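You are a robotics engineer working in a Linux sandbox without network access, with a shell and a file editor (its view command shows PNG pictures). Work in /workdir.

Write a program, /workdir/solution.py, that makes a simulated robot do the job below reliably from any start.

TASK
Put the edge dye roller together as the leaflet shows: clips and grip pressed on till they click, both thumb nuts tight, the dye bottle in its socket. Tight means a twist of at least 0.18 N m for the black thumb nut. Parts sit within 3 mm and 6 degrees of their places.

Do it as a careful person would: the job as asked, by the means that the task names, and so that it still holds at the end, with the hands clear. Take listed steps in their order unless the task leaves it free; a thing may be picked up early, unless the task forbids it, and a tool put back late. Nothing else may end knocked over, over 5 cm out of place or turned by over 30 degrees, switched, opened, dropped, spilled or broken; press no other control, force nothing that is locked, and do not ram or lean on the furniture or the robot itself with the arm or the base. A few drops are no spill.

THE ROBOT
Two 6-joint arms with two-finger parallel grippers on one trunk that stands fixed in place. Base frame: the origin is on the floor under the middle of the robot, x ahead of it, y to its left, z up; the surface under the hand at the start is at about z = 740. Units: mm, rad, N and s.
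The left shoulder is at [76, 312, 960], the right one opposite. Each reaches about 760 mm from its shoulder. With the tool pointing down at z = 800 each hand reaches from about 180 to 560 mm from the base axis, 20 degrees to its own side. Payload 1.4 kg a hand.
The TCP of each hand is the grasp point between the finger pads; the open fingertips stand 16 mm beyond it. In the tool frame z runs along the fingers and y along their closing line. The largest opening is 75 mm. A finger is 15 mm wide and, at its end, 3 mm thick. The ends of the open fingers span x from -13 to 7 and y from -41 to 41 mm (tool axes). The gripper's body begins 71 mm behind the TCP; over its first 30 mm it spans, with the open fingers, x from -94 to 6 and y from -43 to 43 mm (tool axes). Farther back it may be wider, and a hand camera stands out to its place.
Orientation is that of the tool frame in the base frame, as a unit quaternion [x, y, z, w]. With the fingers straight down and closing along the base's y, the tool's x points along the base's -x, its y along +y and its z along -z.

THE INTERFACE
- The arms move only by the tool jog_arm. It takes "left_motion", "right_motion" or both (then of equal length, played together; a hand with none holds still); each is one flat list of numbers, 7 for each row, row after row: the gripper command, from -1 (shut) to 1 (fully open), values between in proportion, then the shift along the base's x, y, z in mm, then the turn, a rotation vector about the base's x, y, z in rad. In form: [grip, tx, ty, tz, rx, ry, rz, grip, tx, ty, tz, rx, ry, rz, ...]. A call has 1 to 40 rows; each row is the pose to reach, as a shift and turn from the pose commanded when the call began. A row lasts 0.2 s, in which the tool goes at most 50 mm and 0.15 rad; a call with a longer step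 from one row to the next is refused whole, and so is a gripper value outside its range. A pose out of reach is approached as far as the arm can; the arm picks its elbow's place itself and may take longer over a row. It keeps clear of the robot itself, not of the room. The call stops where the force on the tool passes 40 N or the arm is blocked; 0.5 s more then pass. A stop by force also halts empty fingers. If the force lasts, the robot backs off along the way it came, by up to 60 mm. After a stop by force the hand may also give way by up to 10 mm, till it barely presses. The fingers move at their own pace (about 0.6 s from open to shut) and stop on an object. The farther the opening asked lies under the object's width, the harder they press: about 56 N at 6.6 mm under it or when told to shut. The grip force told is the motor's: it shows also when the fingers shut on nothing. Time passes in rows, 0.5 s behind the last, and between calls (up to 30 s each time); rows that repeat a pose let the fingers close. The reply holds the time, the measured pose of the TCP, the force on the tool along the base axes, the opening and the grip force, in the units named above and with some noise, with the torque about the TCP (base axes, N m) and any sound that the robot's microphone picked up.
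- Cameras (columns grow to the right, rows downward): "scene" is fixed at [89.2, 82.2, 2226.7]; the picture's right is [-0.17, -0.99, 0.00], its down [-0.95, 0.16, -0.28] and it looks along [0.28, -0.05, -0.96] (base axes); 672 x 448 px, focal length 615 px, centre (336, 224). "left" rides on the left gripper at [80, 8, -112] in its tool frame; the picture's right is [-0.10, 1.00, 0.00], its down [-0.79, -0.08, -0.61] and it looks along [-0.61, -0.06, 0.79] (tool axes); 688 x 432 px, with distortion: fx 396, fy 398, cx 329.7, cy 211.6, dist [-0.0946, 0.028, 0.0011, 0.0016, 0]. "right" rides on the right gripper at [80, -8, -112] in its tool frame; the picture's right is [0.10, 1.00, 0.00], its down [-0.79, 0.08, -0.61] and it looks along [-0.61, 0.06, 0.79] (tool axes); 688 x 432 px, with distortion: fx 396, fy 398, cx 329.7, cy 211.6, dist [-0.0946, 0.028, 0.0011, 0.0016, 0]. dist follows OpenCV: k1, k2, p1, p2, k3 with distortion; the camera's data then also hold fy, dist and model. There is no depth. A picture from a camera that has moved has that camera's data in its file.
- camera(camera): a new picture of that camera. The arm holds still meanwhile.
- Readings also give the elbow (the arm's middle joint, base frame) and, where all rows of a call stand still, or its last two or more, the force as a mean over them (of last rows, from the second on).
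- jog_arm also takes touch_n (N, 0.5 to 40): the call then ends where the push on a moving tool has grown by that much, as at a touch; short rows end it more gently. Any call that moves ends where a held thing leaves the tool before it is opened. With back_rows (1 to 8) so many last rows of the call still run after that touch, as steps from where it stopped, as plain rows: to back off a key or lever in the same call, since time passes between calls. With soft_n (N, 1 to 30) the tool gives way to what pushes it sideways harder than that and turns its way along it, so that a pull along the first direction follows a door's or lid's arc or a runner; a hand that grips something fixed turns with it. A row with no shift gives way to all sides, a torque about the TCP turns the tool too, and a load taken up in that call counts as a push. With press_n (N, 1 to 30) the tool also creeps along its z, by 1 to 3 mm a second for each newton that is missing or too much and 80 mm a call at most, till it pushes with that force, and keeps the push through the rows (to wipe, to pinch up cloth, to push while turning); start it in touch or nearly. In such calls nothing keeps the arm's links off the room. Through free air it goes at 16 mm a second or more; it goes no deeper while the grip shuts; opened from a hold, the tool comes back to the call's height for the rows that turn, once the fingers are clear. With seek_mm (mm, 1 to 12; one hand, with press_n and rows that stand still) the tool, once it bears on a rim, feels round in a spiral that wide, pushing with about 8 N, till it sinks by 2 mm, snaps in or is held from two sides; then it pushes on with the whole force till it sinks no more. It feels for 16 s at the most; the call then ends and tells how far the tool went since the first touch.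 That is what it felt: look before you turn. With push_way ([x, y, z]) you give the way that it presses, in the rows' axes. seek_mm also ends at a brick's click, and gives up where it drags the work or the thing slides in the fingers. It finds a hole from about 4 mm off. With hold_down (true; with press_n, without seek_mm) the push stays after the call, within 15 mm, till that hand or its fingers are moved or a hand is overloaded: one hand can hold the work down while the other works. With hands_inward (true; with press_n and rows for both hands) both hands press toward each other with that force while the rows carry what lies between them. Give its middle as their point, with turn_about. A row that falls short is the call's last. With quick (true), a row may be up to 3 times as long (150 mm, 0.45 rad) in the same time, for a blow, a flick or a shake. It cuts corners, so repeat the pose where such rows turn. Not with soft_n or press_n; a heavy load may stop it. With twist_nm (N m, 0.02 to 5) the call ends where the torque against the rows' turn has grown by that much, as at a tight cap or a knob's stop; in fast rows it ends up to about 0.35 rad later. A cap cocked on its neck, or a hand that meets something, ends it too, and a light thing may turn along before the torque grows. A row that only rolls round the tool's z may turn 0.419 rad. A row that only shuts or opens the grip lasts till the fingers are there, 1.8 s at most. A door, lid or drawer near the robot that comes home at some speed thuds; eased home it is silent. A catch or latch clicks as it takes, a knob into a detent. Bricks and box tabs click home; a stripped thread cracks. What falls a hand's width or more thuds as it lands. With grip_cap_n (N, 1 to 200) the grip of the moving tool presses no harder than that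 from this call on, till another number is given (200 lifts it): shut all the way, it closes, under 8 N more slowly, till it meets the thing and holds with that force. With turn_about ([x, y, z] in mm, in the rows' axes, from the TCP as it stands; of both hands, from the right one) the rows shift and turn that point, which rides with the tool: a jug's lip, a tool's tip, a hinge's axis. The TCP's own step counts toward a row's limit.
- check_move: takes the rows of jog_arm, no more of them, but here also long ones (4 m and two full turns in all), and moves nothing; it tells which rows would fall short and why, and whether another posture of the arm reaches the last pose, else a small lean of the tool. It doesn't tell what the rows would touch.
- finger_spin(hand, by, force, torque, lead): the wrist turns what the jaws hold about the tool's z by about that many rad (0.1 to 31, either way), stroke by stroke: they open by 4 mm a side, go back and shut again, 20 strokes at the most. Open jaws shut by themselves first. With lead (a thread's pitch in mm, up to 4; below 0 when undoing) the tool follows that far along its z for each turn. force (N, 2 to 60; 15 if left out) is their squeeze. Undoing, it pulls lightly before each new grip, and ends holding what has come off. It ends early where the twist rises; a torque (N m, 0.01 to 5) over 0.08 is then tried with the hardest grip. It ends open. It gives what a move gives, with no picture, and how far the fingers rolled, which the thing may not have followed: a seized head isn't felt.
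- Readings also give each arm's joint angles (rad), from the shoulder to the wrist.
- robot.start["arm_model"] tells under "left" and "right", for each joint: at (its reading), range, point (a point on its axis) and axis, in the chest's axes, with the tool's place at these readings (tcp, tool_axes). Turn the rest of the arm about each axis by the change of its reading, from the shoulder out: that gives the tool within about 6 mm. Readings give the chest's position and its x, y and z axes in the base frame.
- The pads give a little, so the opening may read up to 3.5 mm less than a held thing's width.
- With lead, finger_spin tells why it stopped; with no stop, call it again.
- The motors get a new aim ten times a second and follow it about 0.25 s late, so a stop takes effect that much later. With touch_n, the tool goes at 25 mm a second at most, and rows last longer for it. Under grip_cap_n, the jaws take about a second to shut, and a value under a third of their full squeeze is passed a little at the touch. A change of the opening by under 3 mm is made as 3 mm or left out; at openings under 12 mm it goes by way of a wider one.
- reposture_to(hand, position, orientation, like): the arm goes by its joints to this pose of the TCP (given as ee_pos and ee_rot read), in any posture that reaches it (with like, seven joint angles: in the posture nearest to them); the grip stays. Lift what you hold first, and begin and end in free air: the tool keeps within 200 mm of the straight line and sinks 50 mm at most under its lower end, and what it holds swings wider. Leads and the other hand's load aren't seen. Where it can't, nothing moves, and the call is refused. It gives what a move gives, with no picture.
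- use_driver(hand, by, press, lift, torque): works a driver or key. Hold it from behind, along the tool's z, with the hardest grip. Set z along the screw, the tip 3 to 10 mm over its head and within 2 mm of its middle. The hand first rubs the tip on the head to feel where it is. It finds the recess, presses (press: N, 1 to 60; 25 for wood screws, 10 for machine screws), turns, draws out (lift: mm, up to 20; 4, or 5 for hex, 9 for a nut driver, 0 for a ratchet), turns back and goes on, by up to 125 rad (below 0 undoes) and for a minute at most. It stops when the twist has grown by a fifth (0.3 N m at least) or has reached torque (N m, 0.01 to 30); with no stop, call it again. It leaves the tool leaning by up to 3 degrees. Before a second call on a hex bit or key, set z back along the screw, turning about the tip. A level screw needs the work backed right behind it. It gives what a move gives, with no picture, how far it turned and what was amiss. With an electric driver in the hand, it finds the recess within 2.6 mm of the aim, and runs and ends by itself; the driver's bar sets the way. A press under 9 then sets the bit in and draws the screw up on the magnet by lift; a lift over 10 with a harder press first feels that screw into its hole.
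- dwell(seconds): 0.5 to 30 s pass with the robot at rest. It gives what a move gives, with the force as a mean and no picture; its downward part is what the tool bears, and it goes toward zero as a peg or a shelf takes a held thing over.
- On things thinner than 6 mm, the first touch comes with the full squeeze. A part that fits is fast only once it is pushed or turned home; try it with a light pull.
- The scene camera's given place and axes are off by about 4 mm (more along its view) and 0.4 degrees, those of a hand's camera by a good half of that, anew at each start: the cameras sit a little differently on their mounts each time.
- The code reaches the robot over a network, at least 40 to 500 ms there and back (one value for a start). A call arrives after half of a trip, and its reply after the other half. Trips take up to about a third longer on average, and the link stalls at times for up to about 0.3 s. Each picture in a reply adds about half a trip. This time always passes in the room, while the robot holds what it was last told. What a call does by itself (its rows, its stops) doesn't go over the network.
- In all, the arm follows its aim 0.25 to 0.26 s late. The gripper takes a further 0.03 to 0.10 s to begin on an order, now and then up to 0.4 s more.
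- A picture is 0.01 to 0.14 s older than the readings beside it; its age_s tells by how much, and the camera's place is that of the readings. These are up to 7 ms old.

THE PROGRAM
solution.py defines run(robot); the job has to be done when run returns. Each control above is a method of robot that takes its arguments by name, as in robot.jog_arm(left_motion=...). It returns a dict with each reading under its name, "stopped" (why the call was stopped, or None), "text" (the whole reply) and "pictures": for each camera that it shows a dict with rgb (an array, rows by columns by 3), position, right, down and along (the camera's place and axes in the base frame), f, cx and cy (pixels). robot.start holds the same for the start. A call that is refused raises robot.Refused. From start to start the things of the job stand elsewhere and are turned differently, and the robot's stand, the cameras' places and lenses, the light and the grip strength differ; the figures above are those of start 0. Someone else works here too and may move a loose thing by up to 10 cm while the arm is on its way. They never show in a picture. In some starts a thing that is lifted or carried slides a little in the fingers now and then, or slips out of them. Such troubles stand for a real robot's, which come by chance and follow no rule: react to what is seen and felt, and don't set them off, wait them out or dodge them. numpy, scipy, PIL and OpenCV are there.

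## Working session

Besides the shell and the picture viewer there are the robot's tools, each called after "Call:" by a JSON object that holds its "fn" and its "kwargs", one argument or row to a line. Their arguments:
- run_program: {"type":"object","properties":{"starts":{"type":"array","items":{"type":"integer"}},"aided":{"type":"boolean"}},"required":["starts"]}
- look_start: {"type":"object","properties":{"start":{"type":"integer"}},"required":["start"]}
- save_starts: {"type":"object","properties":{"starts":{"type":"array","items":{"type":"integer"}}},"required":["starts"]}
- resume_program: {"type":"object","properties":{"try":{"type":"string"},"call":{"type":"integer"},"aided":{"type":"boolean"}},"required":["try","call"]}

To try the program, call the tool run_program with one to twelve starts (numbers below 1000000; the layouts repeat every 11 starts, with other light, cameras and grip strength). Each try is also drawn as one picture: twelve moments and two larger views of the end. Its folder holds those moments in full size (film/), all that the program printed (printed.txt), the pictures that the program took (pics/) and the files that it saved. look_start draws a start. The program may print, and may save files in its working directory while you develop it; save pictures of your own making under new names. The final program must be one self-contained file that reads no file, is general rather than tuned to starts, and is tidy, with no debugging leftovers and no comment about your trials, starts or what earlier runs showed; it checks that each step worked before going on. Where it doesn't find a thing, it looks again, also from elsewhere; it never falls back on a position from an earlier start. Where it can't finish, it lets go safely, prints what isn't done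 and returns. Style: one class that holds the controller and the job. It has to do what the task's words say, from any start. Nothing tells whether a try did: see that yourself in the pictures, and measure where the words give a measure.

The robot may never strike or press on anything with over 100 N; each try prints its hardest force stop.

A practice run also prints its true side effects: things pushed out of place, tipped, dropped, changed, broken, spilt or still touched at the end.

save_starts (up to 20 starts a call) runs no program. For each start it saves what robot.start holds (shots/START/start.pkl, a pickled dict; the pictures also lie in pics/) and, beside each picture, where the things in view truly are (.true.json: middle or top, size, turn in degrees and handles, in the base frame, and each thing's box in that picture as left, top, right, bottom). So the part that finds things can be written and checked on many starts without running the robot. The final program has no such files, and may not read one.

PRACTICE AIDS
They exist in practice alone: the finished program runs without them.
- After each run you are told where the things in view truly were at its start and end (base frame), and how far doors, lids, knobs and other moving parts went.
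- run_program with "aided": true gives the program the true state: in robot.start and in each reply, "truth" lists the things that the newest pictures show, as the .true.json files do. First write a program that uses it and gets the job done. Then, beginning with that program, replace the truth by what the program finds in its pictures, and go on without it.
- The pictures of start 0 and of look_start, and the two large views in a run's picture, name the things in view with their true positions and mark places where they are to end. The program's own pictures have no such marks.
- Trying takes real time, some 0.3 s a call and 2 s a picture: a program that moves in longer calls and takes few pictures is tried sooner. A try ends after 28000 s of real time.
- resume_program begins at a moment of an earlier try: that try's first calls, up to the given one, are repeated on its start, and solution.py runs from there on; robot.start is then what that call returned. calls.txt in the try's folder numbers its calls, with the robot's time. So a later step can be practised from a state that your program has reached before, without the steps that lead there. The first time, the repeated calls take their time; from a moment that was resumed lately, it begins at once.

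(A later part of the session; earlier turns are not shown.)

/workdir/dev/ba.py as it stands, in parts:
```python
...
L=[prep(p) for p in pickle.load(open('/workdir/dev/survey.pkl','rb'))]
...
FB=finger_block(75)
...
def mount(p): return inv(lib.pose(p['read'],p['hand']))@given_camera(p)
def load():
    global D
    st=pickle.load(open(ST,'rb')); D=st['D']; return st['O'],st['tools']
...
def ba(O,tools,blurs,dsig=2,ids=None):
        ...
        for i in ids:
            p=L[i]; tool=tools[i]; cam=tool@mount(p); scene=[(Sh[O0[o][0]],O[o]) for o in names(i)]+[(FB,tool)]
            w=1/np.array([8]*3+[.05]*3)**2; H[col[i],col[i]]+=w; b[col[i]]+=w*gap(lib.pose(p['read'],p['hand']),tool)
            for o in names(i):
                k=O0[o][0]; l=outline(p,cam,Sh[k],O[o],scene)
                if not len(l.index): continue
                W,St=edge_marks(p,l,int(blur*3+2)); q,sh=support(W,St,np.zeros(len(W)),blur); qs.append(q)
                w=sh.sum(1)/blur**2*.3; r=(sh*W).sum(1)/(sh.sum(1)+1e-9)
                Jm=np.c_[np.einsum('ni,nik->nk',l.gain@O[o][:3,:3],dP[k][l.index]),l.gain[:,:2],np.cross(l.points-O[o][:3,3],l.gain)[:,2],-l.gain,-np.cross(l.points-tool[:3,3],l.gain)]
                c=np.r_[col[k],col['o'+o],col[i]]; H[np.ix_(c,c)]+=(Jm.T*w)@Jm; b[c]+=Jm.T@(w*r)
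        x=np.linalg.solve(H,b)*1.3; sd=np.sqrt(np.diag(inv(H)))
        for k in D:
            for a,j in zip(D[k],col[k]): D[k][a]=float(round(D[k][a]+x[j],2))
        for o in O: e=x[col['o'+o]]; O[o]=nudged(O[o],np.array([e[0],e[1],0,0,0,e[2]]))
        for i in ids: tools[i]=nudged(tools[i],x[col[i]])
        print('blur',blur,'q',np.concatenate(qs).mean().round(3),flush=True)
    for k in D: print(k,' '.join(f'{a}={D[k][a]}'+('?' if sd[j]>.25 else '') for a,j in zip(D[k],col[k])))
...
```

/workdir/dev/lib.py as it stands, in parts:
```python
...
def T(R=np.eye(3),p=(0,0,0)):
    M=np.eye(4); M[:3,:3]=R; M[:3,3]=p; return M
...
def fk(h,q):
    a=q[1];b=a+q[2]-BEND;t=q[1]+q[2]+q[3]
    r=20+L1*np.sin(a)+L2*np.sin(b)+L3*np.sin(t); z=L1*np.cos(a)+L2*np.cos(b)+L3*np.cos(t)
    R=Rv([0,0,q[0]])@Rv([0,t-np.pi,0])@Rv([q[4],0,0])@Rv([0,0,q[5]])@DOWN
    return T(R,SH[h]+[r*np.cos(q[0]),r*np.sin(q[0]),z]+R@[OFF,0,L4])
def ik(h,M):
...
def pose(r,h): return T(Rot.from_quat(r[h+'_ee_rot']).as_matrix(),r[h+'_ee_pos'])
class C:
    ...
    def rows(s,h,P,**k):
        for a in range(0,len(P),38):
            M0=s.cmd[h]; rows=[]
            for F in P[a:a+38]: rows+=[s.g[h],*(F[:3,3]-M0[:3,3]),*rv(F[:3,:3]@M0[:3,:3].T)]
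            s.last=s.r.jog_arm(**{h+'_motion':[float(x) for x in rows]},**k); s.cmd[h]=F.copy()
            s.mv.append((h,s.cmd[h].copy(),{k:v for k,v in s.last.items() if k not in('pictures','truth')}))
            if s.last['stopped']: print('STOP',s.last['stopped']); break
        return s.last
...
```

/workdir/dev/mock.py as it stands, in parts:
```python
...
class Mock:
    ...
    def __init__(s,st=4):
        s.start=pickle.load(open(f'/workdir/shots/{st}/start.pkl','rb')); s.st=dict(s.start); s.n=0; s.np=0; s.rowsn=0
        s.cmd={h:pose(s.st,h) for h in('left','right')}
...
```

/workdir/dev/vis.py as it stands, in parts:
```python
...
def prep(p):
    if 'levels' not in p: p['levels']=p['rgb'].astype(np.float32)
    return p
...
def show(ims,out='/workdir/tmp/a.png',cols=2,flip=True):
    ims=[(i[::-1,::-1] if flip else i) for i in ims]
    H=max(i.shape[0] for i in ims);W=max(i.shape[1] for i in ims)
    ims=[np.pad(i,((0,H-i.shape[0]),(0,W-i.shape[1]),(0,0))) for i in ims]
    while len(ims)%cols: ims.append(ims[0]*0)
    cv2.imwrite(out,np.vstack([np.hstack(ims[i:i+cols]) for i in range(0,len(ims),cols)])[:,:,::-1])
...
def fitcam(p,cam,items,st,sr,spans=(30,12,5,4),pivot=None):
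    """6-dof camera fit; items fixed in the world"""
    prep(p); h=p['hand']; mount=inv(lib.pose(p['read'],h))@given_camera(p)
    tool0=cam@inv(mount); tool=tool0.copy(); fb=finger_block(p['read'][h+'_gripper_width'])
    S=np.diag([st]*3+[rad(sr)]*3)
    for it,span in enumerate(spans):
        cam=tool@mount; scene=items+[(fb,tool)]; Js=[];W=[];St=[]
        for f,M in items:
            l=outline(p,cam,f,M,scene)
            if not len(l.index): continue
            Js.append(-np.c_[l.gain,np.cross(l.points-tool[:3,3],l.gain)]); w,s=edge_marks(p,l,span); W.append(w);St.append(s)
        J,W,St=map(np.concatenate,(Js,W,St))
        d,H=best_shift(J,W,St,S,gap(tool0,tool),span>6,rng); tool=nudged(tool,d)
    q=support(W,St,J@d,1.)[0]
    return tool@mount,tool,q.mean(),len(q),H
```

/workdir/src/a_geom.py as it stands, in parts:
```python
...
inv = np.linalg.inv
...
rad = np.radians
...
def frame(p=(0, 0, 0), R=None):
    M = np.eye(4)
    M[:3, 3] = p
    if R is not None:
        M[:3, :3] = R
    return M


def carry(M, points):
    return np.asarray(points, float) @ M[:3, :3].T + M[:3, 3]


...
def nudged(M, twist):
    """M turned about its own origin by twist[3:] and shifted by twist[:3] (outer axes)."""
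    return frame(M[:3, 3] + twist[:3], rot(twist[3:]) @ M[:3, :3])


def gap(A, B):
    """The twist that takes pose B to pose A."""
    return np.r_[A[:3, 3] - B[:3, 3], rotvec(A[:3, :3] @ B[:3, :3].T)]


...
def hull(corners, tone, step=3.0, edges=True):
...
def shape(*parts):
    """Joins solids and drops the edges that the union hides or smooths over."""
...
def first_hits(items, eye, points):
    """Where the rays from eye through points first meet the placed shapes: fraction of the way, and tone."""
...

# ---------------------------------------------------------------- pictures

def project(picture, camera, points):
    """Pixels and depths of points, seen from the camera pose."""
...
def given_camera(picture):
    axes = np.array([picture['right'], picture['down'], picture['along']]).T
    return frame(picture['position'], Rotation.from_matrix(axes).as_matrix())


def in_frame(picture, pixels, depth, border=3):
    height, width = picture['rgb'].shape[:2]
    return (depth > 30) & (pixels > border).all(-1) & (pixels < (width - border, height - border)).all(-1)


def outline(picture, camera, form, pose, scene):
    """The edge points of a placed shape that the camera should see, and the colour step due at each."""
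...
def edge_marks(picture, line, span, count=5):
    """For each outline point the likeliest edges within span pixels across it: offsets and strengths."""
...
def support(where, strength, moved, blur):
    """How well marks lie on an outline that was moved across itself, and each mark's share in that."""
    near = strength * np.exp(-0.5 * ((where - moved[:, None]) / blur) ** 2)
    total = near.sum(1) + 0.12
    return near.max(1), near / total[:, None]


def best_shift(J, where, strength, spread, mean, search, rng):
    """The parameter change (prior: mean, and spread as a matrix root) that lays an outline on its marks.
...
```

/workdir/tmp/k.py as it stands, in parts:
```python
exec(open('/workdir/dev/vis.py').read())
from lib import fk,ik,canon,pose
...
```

View /workdir/tmp/a.png

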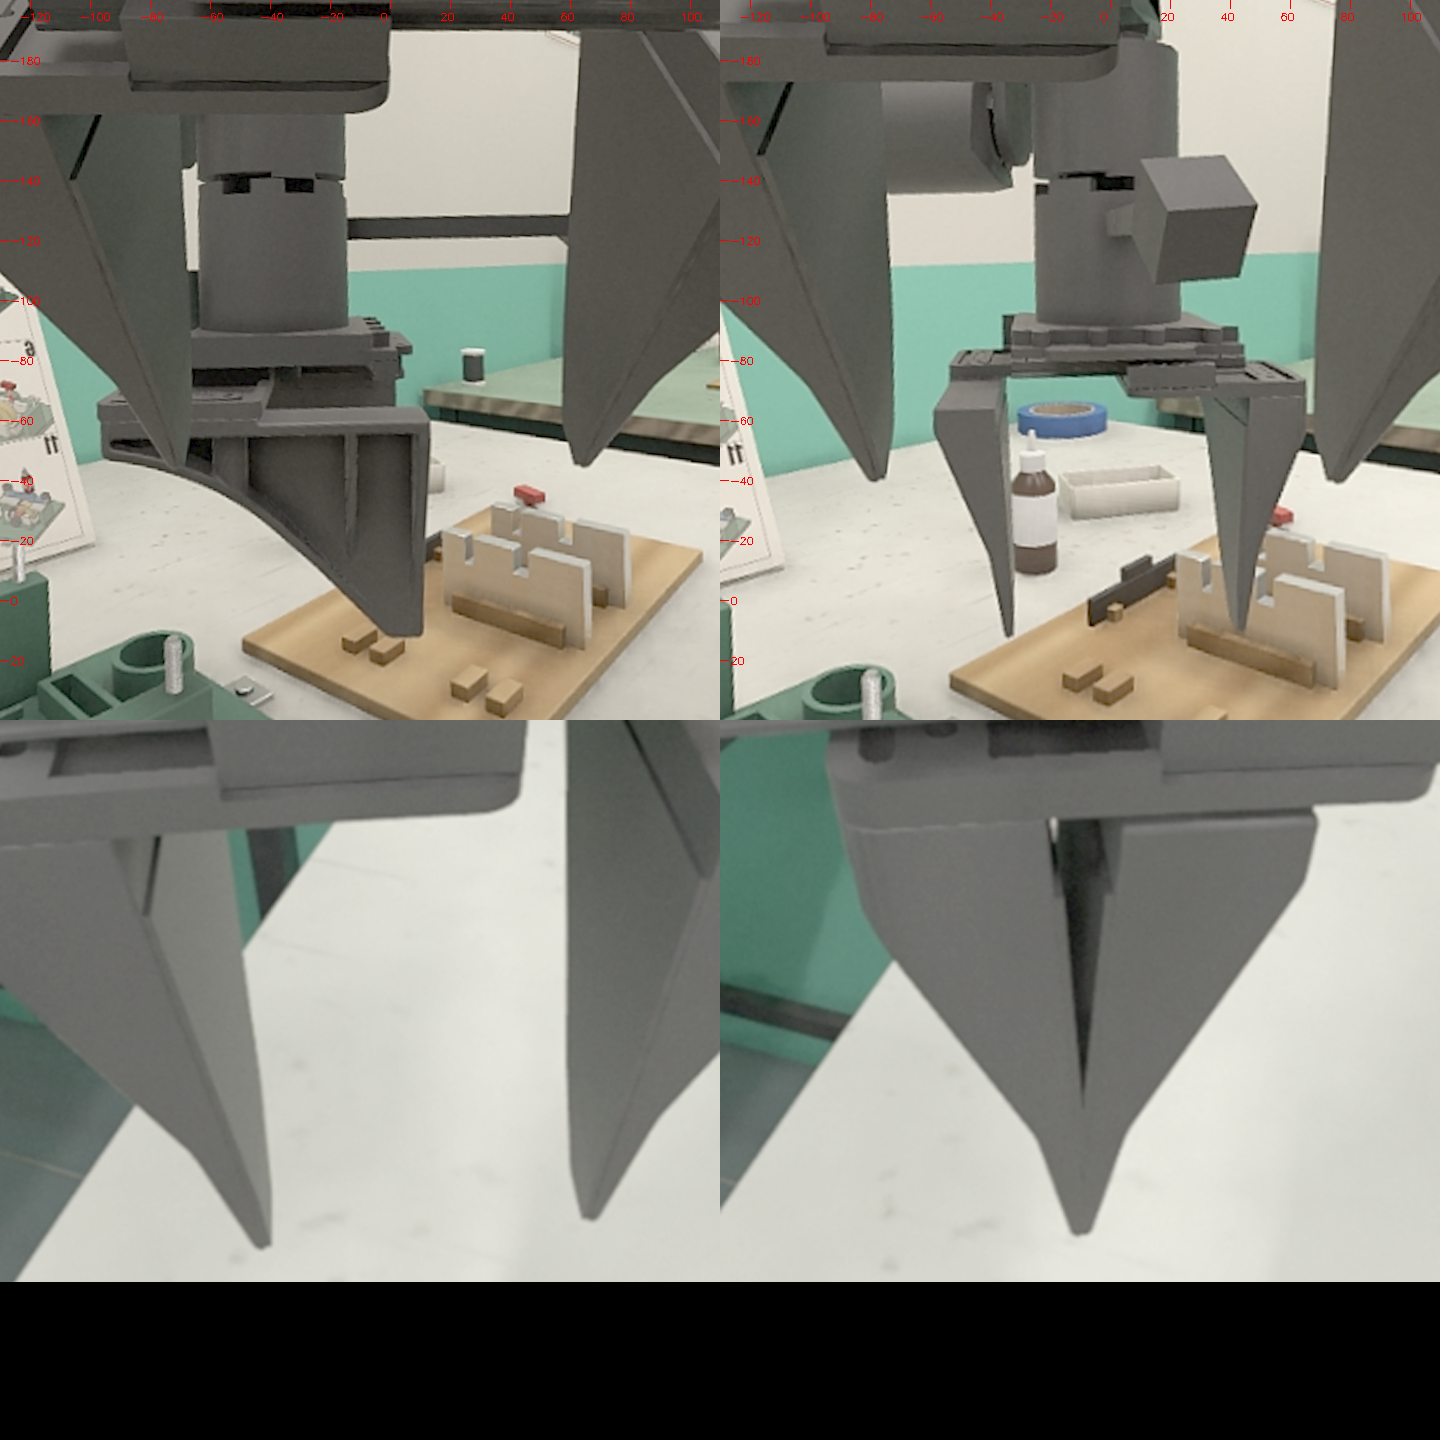

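```bash
cd /workdir; cat > dev/fing.py <<'E'
exec(open('/workdir/dev/vis.py').read())
from scipy.spatial import cKDTree
D=dict(t0=2.,xa=-4.,z1=-14.,t1=6.,t2=23.,xb=-37.,xc=-58.,y0=0.,ya=0.,x0=7.,z0=16.,x1=7.5,x2=8.)
SG=dict(t0=1,xa=3,z1=5,t1=2,t2=3,xb=5,xc=5,y0=.3,ya=1,x0=.3,z0=.3,x1=.5,x2=.7)
def S(d,s):
    d=Record(**d); B=[(d.x1,d.y0,d.z1),(d.x1,d.t1,d.z1),(d.xb,d.ya,d.z1),(d.xb,d.ya+2,d.z1)]
    a=hull(np.array([(x,y,d.z0) for x in(d.xa,d.x0) for y in(d.y0,d.t0)]+B)*(1,s,1),'black',1.01)
    b=hull(np.array(B+[(d.x2,d.y0,-50),(d.x2,d.t2,-50),(d.xc,d.ya,-30),(d.xc,d.ya+2,-30)])*(1,s,1),'black',2.01)
    f=shape(a,b); k=(f.rows[:,0,2]>-45)&((f.rows[:,0,2]>-27)|(f.rows[:,0,0]>0)); f.rows,f.tones=f.rows[k],f.tones[k]; return f
P=[]
for st in (4,15):
    for p in pickle.load(open(f'/workdir/runs/008_start{st}/log.pkl','rb'))[:10]:
        h=p['hand']; P.append((prep(p),(st,h),p['read'][h+'_gripper_width'],inv(lib.pose(p['read'],h))@given_camera(p)))
for st in range(20):
    s=pickle.load(open(f'/workdir/shots/{st}/start.pkl','rb'))
    for h in('left','right'): p=prep(s['pictures'][h]); P.append((p,(st,h),s[h+'_gripper_width'],inv(lib.pose(s,h))@given_camera(p)))
M={k:m for _,k,_,m in P}; M0=dict(M); sd=np.array([3.]*3+[rad(.3)]*3)
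def lines(p,cam,w,F):
    it=[(F[s],frame((0,s*w/2,0))) for s in(-1,1)]
    return [(s,outline(p,cam,f,m,it)) for s,(f,m) in zip((-1,1),it)]
def camfit(spans):
  F={s:S(D,s) for s in(-1,1)}
  for p,k,w,_ in P:
    if w<70: continue
    for span in spans:
        R=[]
        for s,l in lines(p,M[k],w,F): W,St=edge_marks(p,l,span); R.append([a[l.rim] for a in(-np.c_[l.gain,np.cross(l.points-M[k][:3,3],l.gain)],W,St)])
        J,W,St=map(np.concatenate,zip(*R)); d,_=best_shift(J,W,St,np.diag(sd),gap(M0[k],M[k]),span>6,rng); M[k]=nudged(M[k],d)
camfit((24,8))
keys=list(M); nd=len(D); D0=dict(D)
for it,blur in enumerate((3,3,2,2,1.5,1.2,1,.8,.7,.7,.6,.6)):
    if it==5: camfit((12,5))
    F={s:S(D,s) for s in(-1,1)}; dP={}
    for s in F:
        A=F[s].rows; key=lambda r:np.c_[r[:,0],r[:,2]*3,r[:,3]*3]; o=[]
        for a in D:
            B=S(dict(D,**{a:D[a]+.01}),s).rows; dist,j=cKDTree(np.r_[key(B),key(B[:,[0,1,3,2]])]).query(key(A)); d=(B[j%len(B),0]-A[:,0])/.01; d[dist>.05]=0; o.append(d)
        dP[s]=np.stack(o,2)
    n=nd+6*len(keys); H=np.zeros((n,n)); b=np.zeros(n); qs=[]
    for j,a in enumerate(D): H[j,j]=1/SG[a]**2; b[j]=(D0[a]-D[a])/SG[a]**2
    for i,k in enumerate(keys): c=np.arange(6)+nd+6*i; H[c,c]=1/sd**2; b[c]=gap(M0[k],M[k])/sd**2
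    for p,k,w,_ in P:
        c=np.r_[np.arange(nd),np.arange(6)+nd+6*keys.index(k)]
        for s,l in lines(p,M[k],w,F):
            W,St=edge_marks(p,l,int(blur*3+2)); q,sh=support(W,St,np.zeros(len(W)),blur); qs.append(q[l.rim]); ww=sh.sum(1)/blur**2*.2*l.rim; r=(sh*W).sum(1)/(sh.sum(1)+1e-9)
            Jm=np.c_[np.einsum('ni,nik->nk',l.gain,dP[s][l.index]),-l.gain,-np.cross(l.points-M[k][:3,3],l.gain)]
            H[np.ix_(c,c)]+=(Jm.T*ww)@Jm; b[c]+=Jm.T@(ww*r)
    x=np.linalg.solve(H,b)
    for j,a in enumerate(D): D[a]=float(round(D[a]+x[j],2))
    for i,k in enumerate(keys): M[k]=nudged(M[k],x[nd+6*i:nd+6*i+6])
    print(blur,np.concatenate(qs).mean().round(3),flush=True)
print(D)
for h in('left','right'):
    G=np.array([gap(M[k],M0[k]) for k in keys if k[1]==h]); G[:,3:]*=57.3; print(h,G.mean(0),G.std(0))
F={s:S(D,s) for s in(-1,1)}; ims=[]
for i in (0,2,4,15,17,19):
    p,k,w,_=P[i]; im=cv2.resize(p['rgb'],None,fx=3,fy=3,interpolation=cv2.INTER_CUBIC)
    for s,l in lines(p,M[k],w,F):
        for q in l.pixels[l.rim]: cv2.circle(im,tuple(((q+.5)*3*16-8).round().astype(int)),14,(255,0,255),-1,cv2.LINE_AA,4)
    uv=project(p,M[k],np.array([[7,-w/2,16.]]))[0][0]*3; ims.append(im[int(uv[1])-30:int(uv[1])+400,int(uv[0])-230:int(uv[0])+250])
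show(ims,cols=3); pickle.dump(M,open('/workdir/dev/mounts.pkl','wb'))
E
timeout 400 python3 dev/fing.py
```

```text
3 0.727
3 0.834
2 0.859
2 0.868
1.5 0.849
1.2 0.831
1 0.814
0.8 0.792
0.7 0.787
0.7 0.798
0.6 0.783
0.6 0.784
{'t0': 2.84, 'xa': -5.38, 'z1': -11.01, 't1': 7.54, 't2': 23.41, 'xb': -29.53, 'xc': -40.23, 'y0': 0.06, 'ya': 0.92, 'x0': 6.86, 'z0': 16.11, 'x1': 7.05, 'x2': 7.46}
left [ 0.9  -0.07 -0.58 -0.1   0.   -0.02] [2.15 1.95 2.47 0.15 0.1  0.13]
right [ 0.72  0.18  0.13 -0.06  0.02  0.  ] [2.24 1.23 2.38 0.11 0.11 0.07]
```

View /workdir/tmp/a.png

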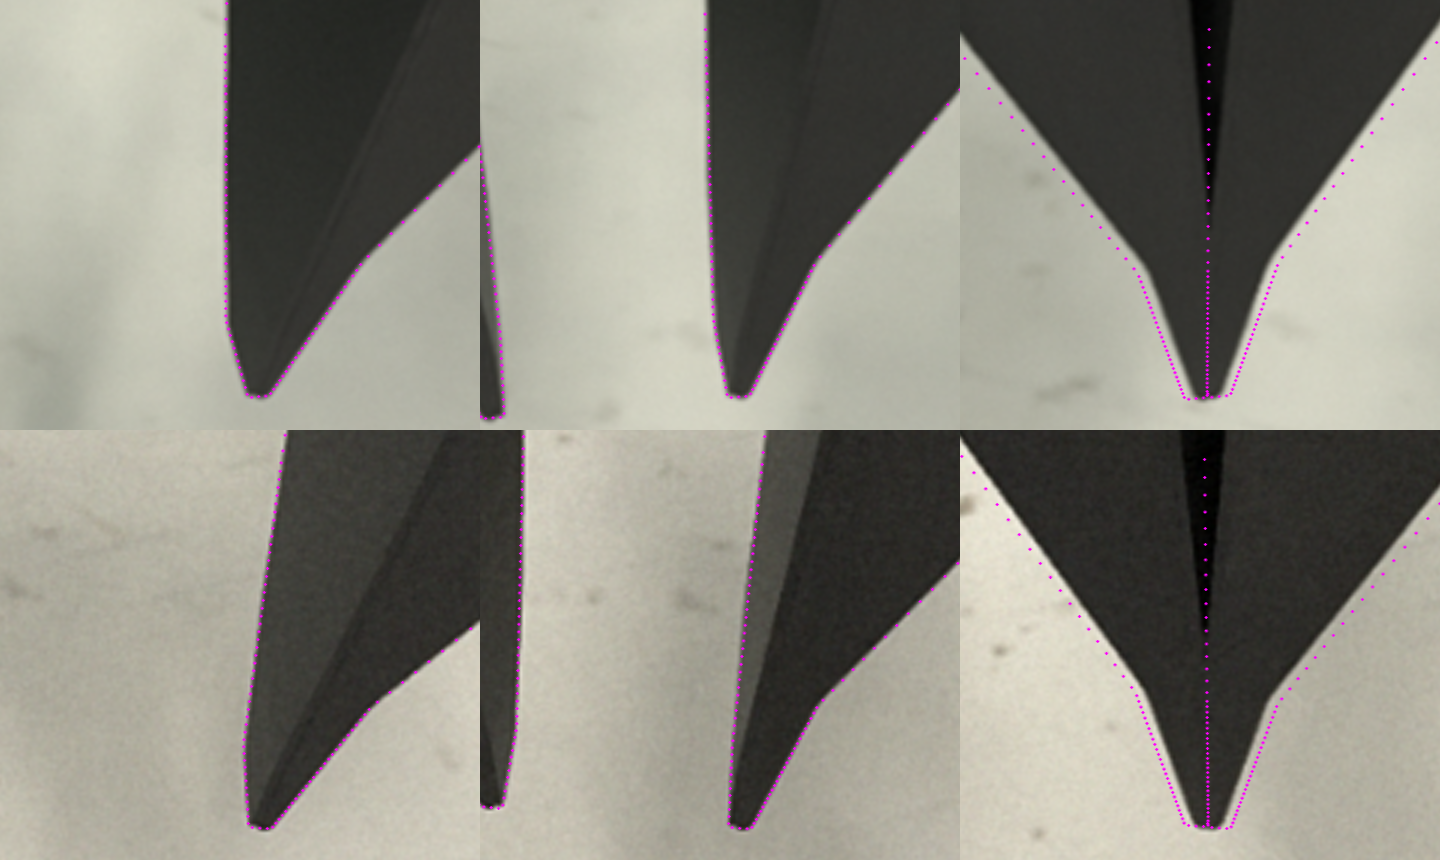

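```bash
cd /workdir; cat > tmp/k.py <<'E'
exec(open('/workdir/dev/ba.py').read())
from lib import fk,ik,canon,pose
O,tools=load()
for k in D: print(k,D[k])
MT=pickle.load(open('dev/mounts.pkl','rb'))
def jac(h,q):
    M=fk(h,q); Jm=np.zeros((6,6))
    for i in range(6):
        d=np.zeros(6); d[i]=1e-5; Jm[:,i]=gap(fk(h,q+d),M)/1e-5
    return Jm
for h in('right','left'):
    A=[];b=[]
    for p,t in zip(L,tools):
        if p['hand']!=h: continue
        R=pose(p['read'],h); q=ik(h,R)[0]; true=t@mount(p)@inv(MT[4,h]); Jm=jac(h,q)
        lever=-Jm[2]/1000
        A.append(np.c_[Jm,Jm[:,1:5]*lever[1:5]]); b.append(gap(true,R))
    W=np.array([1,1,1,200,200,200.]); A=np.array(A); b=np.array(b)
    for n in (6,10):
        AA=(A[:,:,:n]*W[:,None]).reshape(-1,n); x=np.linalg.solve(AA.T@AA+np.diag(1/np.array([.03]*6+[.1]*4)[:n]**2),AA.T@(b*W).ravel()); r=b-A[:,:,:n]@x
        print(h,np.degrees(x),r.std(0)[:3],np.degrees(r.std(0)[3:]))
E
timeout 100 python3 tmp/k.py; for s in 0 1 2 3 4 5 6 7 8 9 10; do python3 - $s <<'E'
import json,sys,numpy as np
T=json.load(open(f'/workdir/shots/{sys.argv[1]}/pics/000_scene.true.json'))['things']; o=''
B={t['name']:t for t in T}
for t in T:
    b=B.get('roller parts board' if t['name'] in('bearing cheek','black wiper bar') else 'roller rest' if t['name'] in('brass roller','steel work plate','blue guide fence','black turning grip') else '')
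    if b:
        a=np.radians(b['yaw']+90); d=np.array(t['centre'])-b['centre']; o+=' %s(%d,%d,%d)'%(t['name'].split()[-1][:3],round(d[0]*np.cos(a)+d[1]*np.sin(a)),round(-d[0]*np.sin(a)+d[1]*np.cos(a)),t['tilt'])
print(sys.argv[1],o)
E
done
```

```text
base {'bx0': -79.82, 'bx1': 78.94, 'by0': -99.71, 'by1': 99.97, 'bz': 11.25, 'px0': 62.72, 'px1': 77.74, 'py0': -13.55, 'py1': 39.71, 'pz': 67.44, 'sx': 70.07, 'sy': 28.12, 'sz': 87.05, 'sr': 2.29, 'c': 36.46, 'wi': 5.47, 'wo': 9.36, 'li': 45.67, 'lo': 49.66, 'wz': 25.26, 'r0': 49.18, 'r1': 52.91, 'ry': 19.71, 'rz': 16.79, 'ox': 30.17, 'oy': 78.22, 'oz': 27.58, 'oro': 20.39, 'ori': 16.47, 'tw': 11.99, 'tl': 122.26, 'tz': 2.92}
cheek {'n0': -12.93, 'n1': -3.29, 'nz': 31.94, 's0': 22.69, 's1': 29.04, 'sz': 29.85}
wiper {'h': 14.88, 't': 13.4}
clip {'z': 5.61, 'h': 13.56, 'pl': 3.61, 'pw': 3.84}
roller {'w': 9.73, 'r': 27.82, 'ar': 3.95, 'a0': -63.17, 'a1': 46.03, 'c0': 25.74, 'c1': 30.28, 'cr': 6.42}
grip {'r': 15.96, 'h': 9.38, 'hr': 4.18}
nut {'r': 13.84, 'z': 12.57, 'cr': 9.14, 'hr': 3.1, 'h': 24.53}
bottle {'r': 15.93, 'l0': 19.78, 'l1': 54.55, 'b': 58.93, 's': 69.23, 'cr': 8.76, 'c': 80.63, 'n0': 4.13, 'n1': 1.79, 'h': 96.98}
trough {'w': 1.37, 'x': 46.35, 'y': 24.4, 'h': 26.74}
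plate {'hx': 70.15, 'hy': 17.05, 'hr': 3.79, 'wx': 15.05, 'w0': -23.64, 'w1': 1.46, 't': 4.63, 'wa': -31.44}
fence {'t': 3.74, 'wx': 35.6, 'w': -8.58, 'hx': 70.11, 'hy': 1.53, 'hr': 3.8, 'wa': -35.54}
lboard {'z': 8.2, 'rl': 34.87, 'r0': 5.45, 'r1': 11.31, 'rz': 19.93}
rboard {'z': 8.12, 'bx': 45.2, 'bw': 4.76, 'b0': -145.14, 'b1': -20.44, 'bz': 20.14}
right [ 0.11 -0.41  0.35  0.1  -0.65  1.21] [0.71 1.46 0.65] [0.36 0.12 0.15]
right [ 0.12 -0.95  0.3  -0.   -0.65  1.19  1.55  0.14  2.7   2.91] [0.41 1.26 0.51] [0.34 0.17 0.15]
left [-0.06 -1.25  1.11 -0.8   0.1  -0.9 ] [0.69 1.06 1.63] [0.29 0.21 0.12]
left [-0.06 -2.62  2.02 -1.12  0.09 -0.89  3.15 -2.8   4.13  4.36] [0.48 0.93 0.82] [0.27 0.18 0.11]
0  che(-30,25,0) che(-29,-36,0) bar(60,-15,0) rol(-50,86,90) pla(0,-51,0) fen(1,-125,0) gri(39,131,89)
1  rol(-49,87,90) pla(0,-50,0) fen(1,-124,0) gri(39,131,89)
2  che(-30,25,0) che(-31,-35,0) bar(59,-15,0) rol(-50,86,90) pla(0,-52,0) fen(0,-126,0) gri(40,130,89)
3  rol(-49,85,90) pla(0,-52,0) fen(0,-126,0) gri(40,131,89)
4  che(-30,25,0) che(-30,-35,0) bar(60,-15,0) rol(-50,86,90) pla(0,-51,0) fen(0,-126,0) gri(39,131,89)
5  che(-30,24,0) che(-30,-36,0) bar(59,-15,0) rol(-49,86,90) pla(0,-51,0) fen(0,-125,0) gri(41,130,89)
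6  che(-30,26,0) che(-29,-34,0) bar(60,-15,0) rol(-49,86,90) pla(1,-51,0) fen(1,-125,0) gri(40,131,89)
7  che(-30,25,0) che(-31,-35,0) bar(60,-16,0) rol(-49,87,90) pla(1,-50,0) fen(0,-125,0) gri(41,131,89)
8  che(-30,25,0) che(-29,-36,0) bar(60,-15,0) rol(-49,86,90) pla(0,-51,0) fen(-2,-126,0) gri(41,130,89)
9  che(-30,25,0) che(-30,-35,0) bar(60,-15,0) rol(-51,85,90) pla(0,-51,0) fen(0,-126,0) gri(39,130,89)
10  che(-29,25,0) che(-30,-34,0) bar(60,-15,0) rol(-50,86,90) pla(0,-51,0) fen(0,-125,0) gri(40,131,89)
```

```bash
cd /workdir; cat > tmp/k.py <<'E'
exec(open('/workdir/dev/ba.py').read())
O,tools=load()
print([(i,p['tag']) for i,p in enumerate(L) if i==0 or L[i-1]['tag']!=p['tag']])
def rect(i,o,z,xr,yr,sc=3):
    p=L[i]; cam=tools[i]@mount(p); a,b=np.meshgrid(np.arange(*yr,1/sc),np.arange(*xr,1/sc))
    uv=project(p,cam,carry(O[o],np.stack([b,a,a*0+z],-1)))[0].astype(np.float32); im=cv2.remap(p['rgb'],uv,None,cv2.INTER_CUBIC); im=(255*(im/255.)**.7).astype(np.uint8)
    for v in range(yr[0],yr[1],10): cv2.line(im,((v-yr[0])*sc,0),((v-yr[0])*sc,6),(255,0,0)); v%20 or cv2.putText(im,str(v),((v-yr[0])*sc-10,18),0,.35,(0,0,255))
    for v in range(xr[0],xr[1],10): cv2.line(im,(0,(v-xr[0])*sc),(6,(v-xr[0])*sc),(255,0,0)); v%20 or cv2.putText(im,str(v),(8,(v-xr[0])*sc+4),0,.35,(0,0,255))
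    print(i,o,carry(inv(O[o]),cam[:3,3])); return im
def best(o,pt,ids,n):
    s=[]
    for i in ids:
        p=L[i]; cam=tools[i]@mount(p); P=carry(O[o],np.array(pt)+np.array([[0,0,0],[30,0,0],[-30,0,0],[0,30,0],[0,-30,0]])); uv,d=project(p,cam,P)
        ok=in_frame(p,uv,d)&(first_hits([(FB,tools[i])],cam[:3,3],P)[0]>1)
        s.append((-ok.sum()*100+d[0]*.5,i))
    return [i for _,i in sorted(s)[:n]]
ims=[rect(i,'lboard',17,(-80,60),(-150,10)) for i in best('lboard',(-20,-100,17),range(29,58),1)]+[rect(i,'lboard',17,(-40,100),(-90,70)) for i in best('lboard',(60,-15,17),range(29,58),2)]
ims+=[rect(i,'rboardA',25,(-90,50),(10,170)) for i in best('rboardA',(-50,95,25),range(20),3)]+[rect(i,'rboardA',16,(-40,100),(10,170)) for i in best('rboardA',(40,130,16),range(20),3)]
show(ims,cols=3,flip=False)
E
timeout 100 python3 tmp/k.py
```

```text
[(0, 'roller'), (10, 'grip'), (15, 'plate'), (20, 'nut'), (22, 'base'), (29, 'cheek'), (39, 'wiper'), (42, 'clip'), (47, 'base'), (51, 'bottle'), (54, 'trough'), (55, 'clip2')]
32 lboard [-142.68  -77.55  224.35]
51 lboard [-19.83 109.48 206.57]
41 lboard [-105.65 -130.06  222.16]
0 rboardA [-75.87 184.02 211.68]
1 rboardA [-135.12  138.13  211.19]
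2 rboardA [-147.74   62.57  212.68]
0 rboardA [-75.87 184.02 211.68]
11 rboardA [-101.73  170.02  186.31]
10 rboardA [-42.13 221.57 204.63]
```

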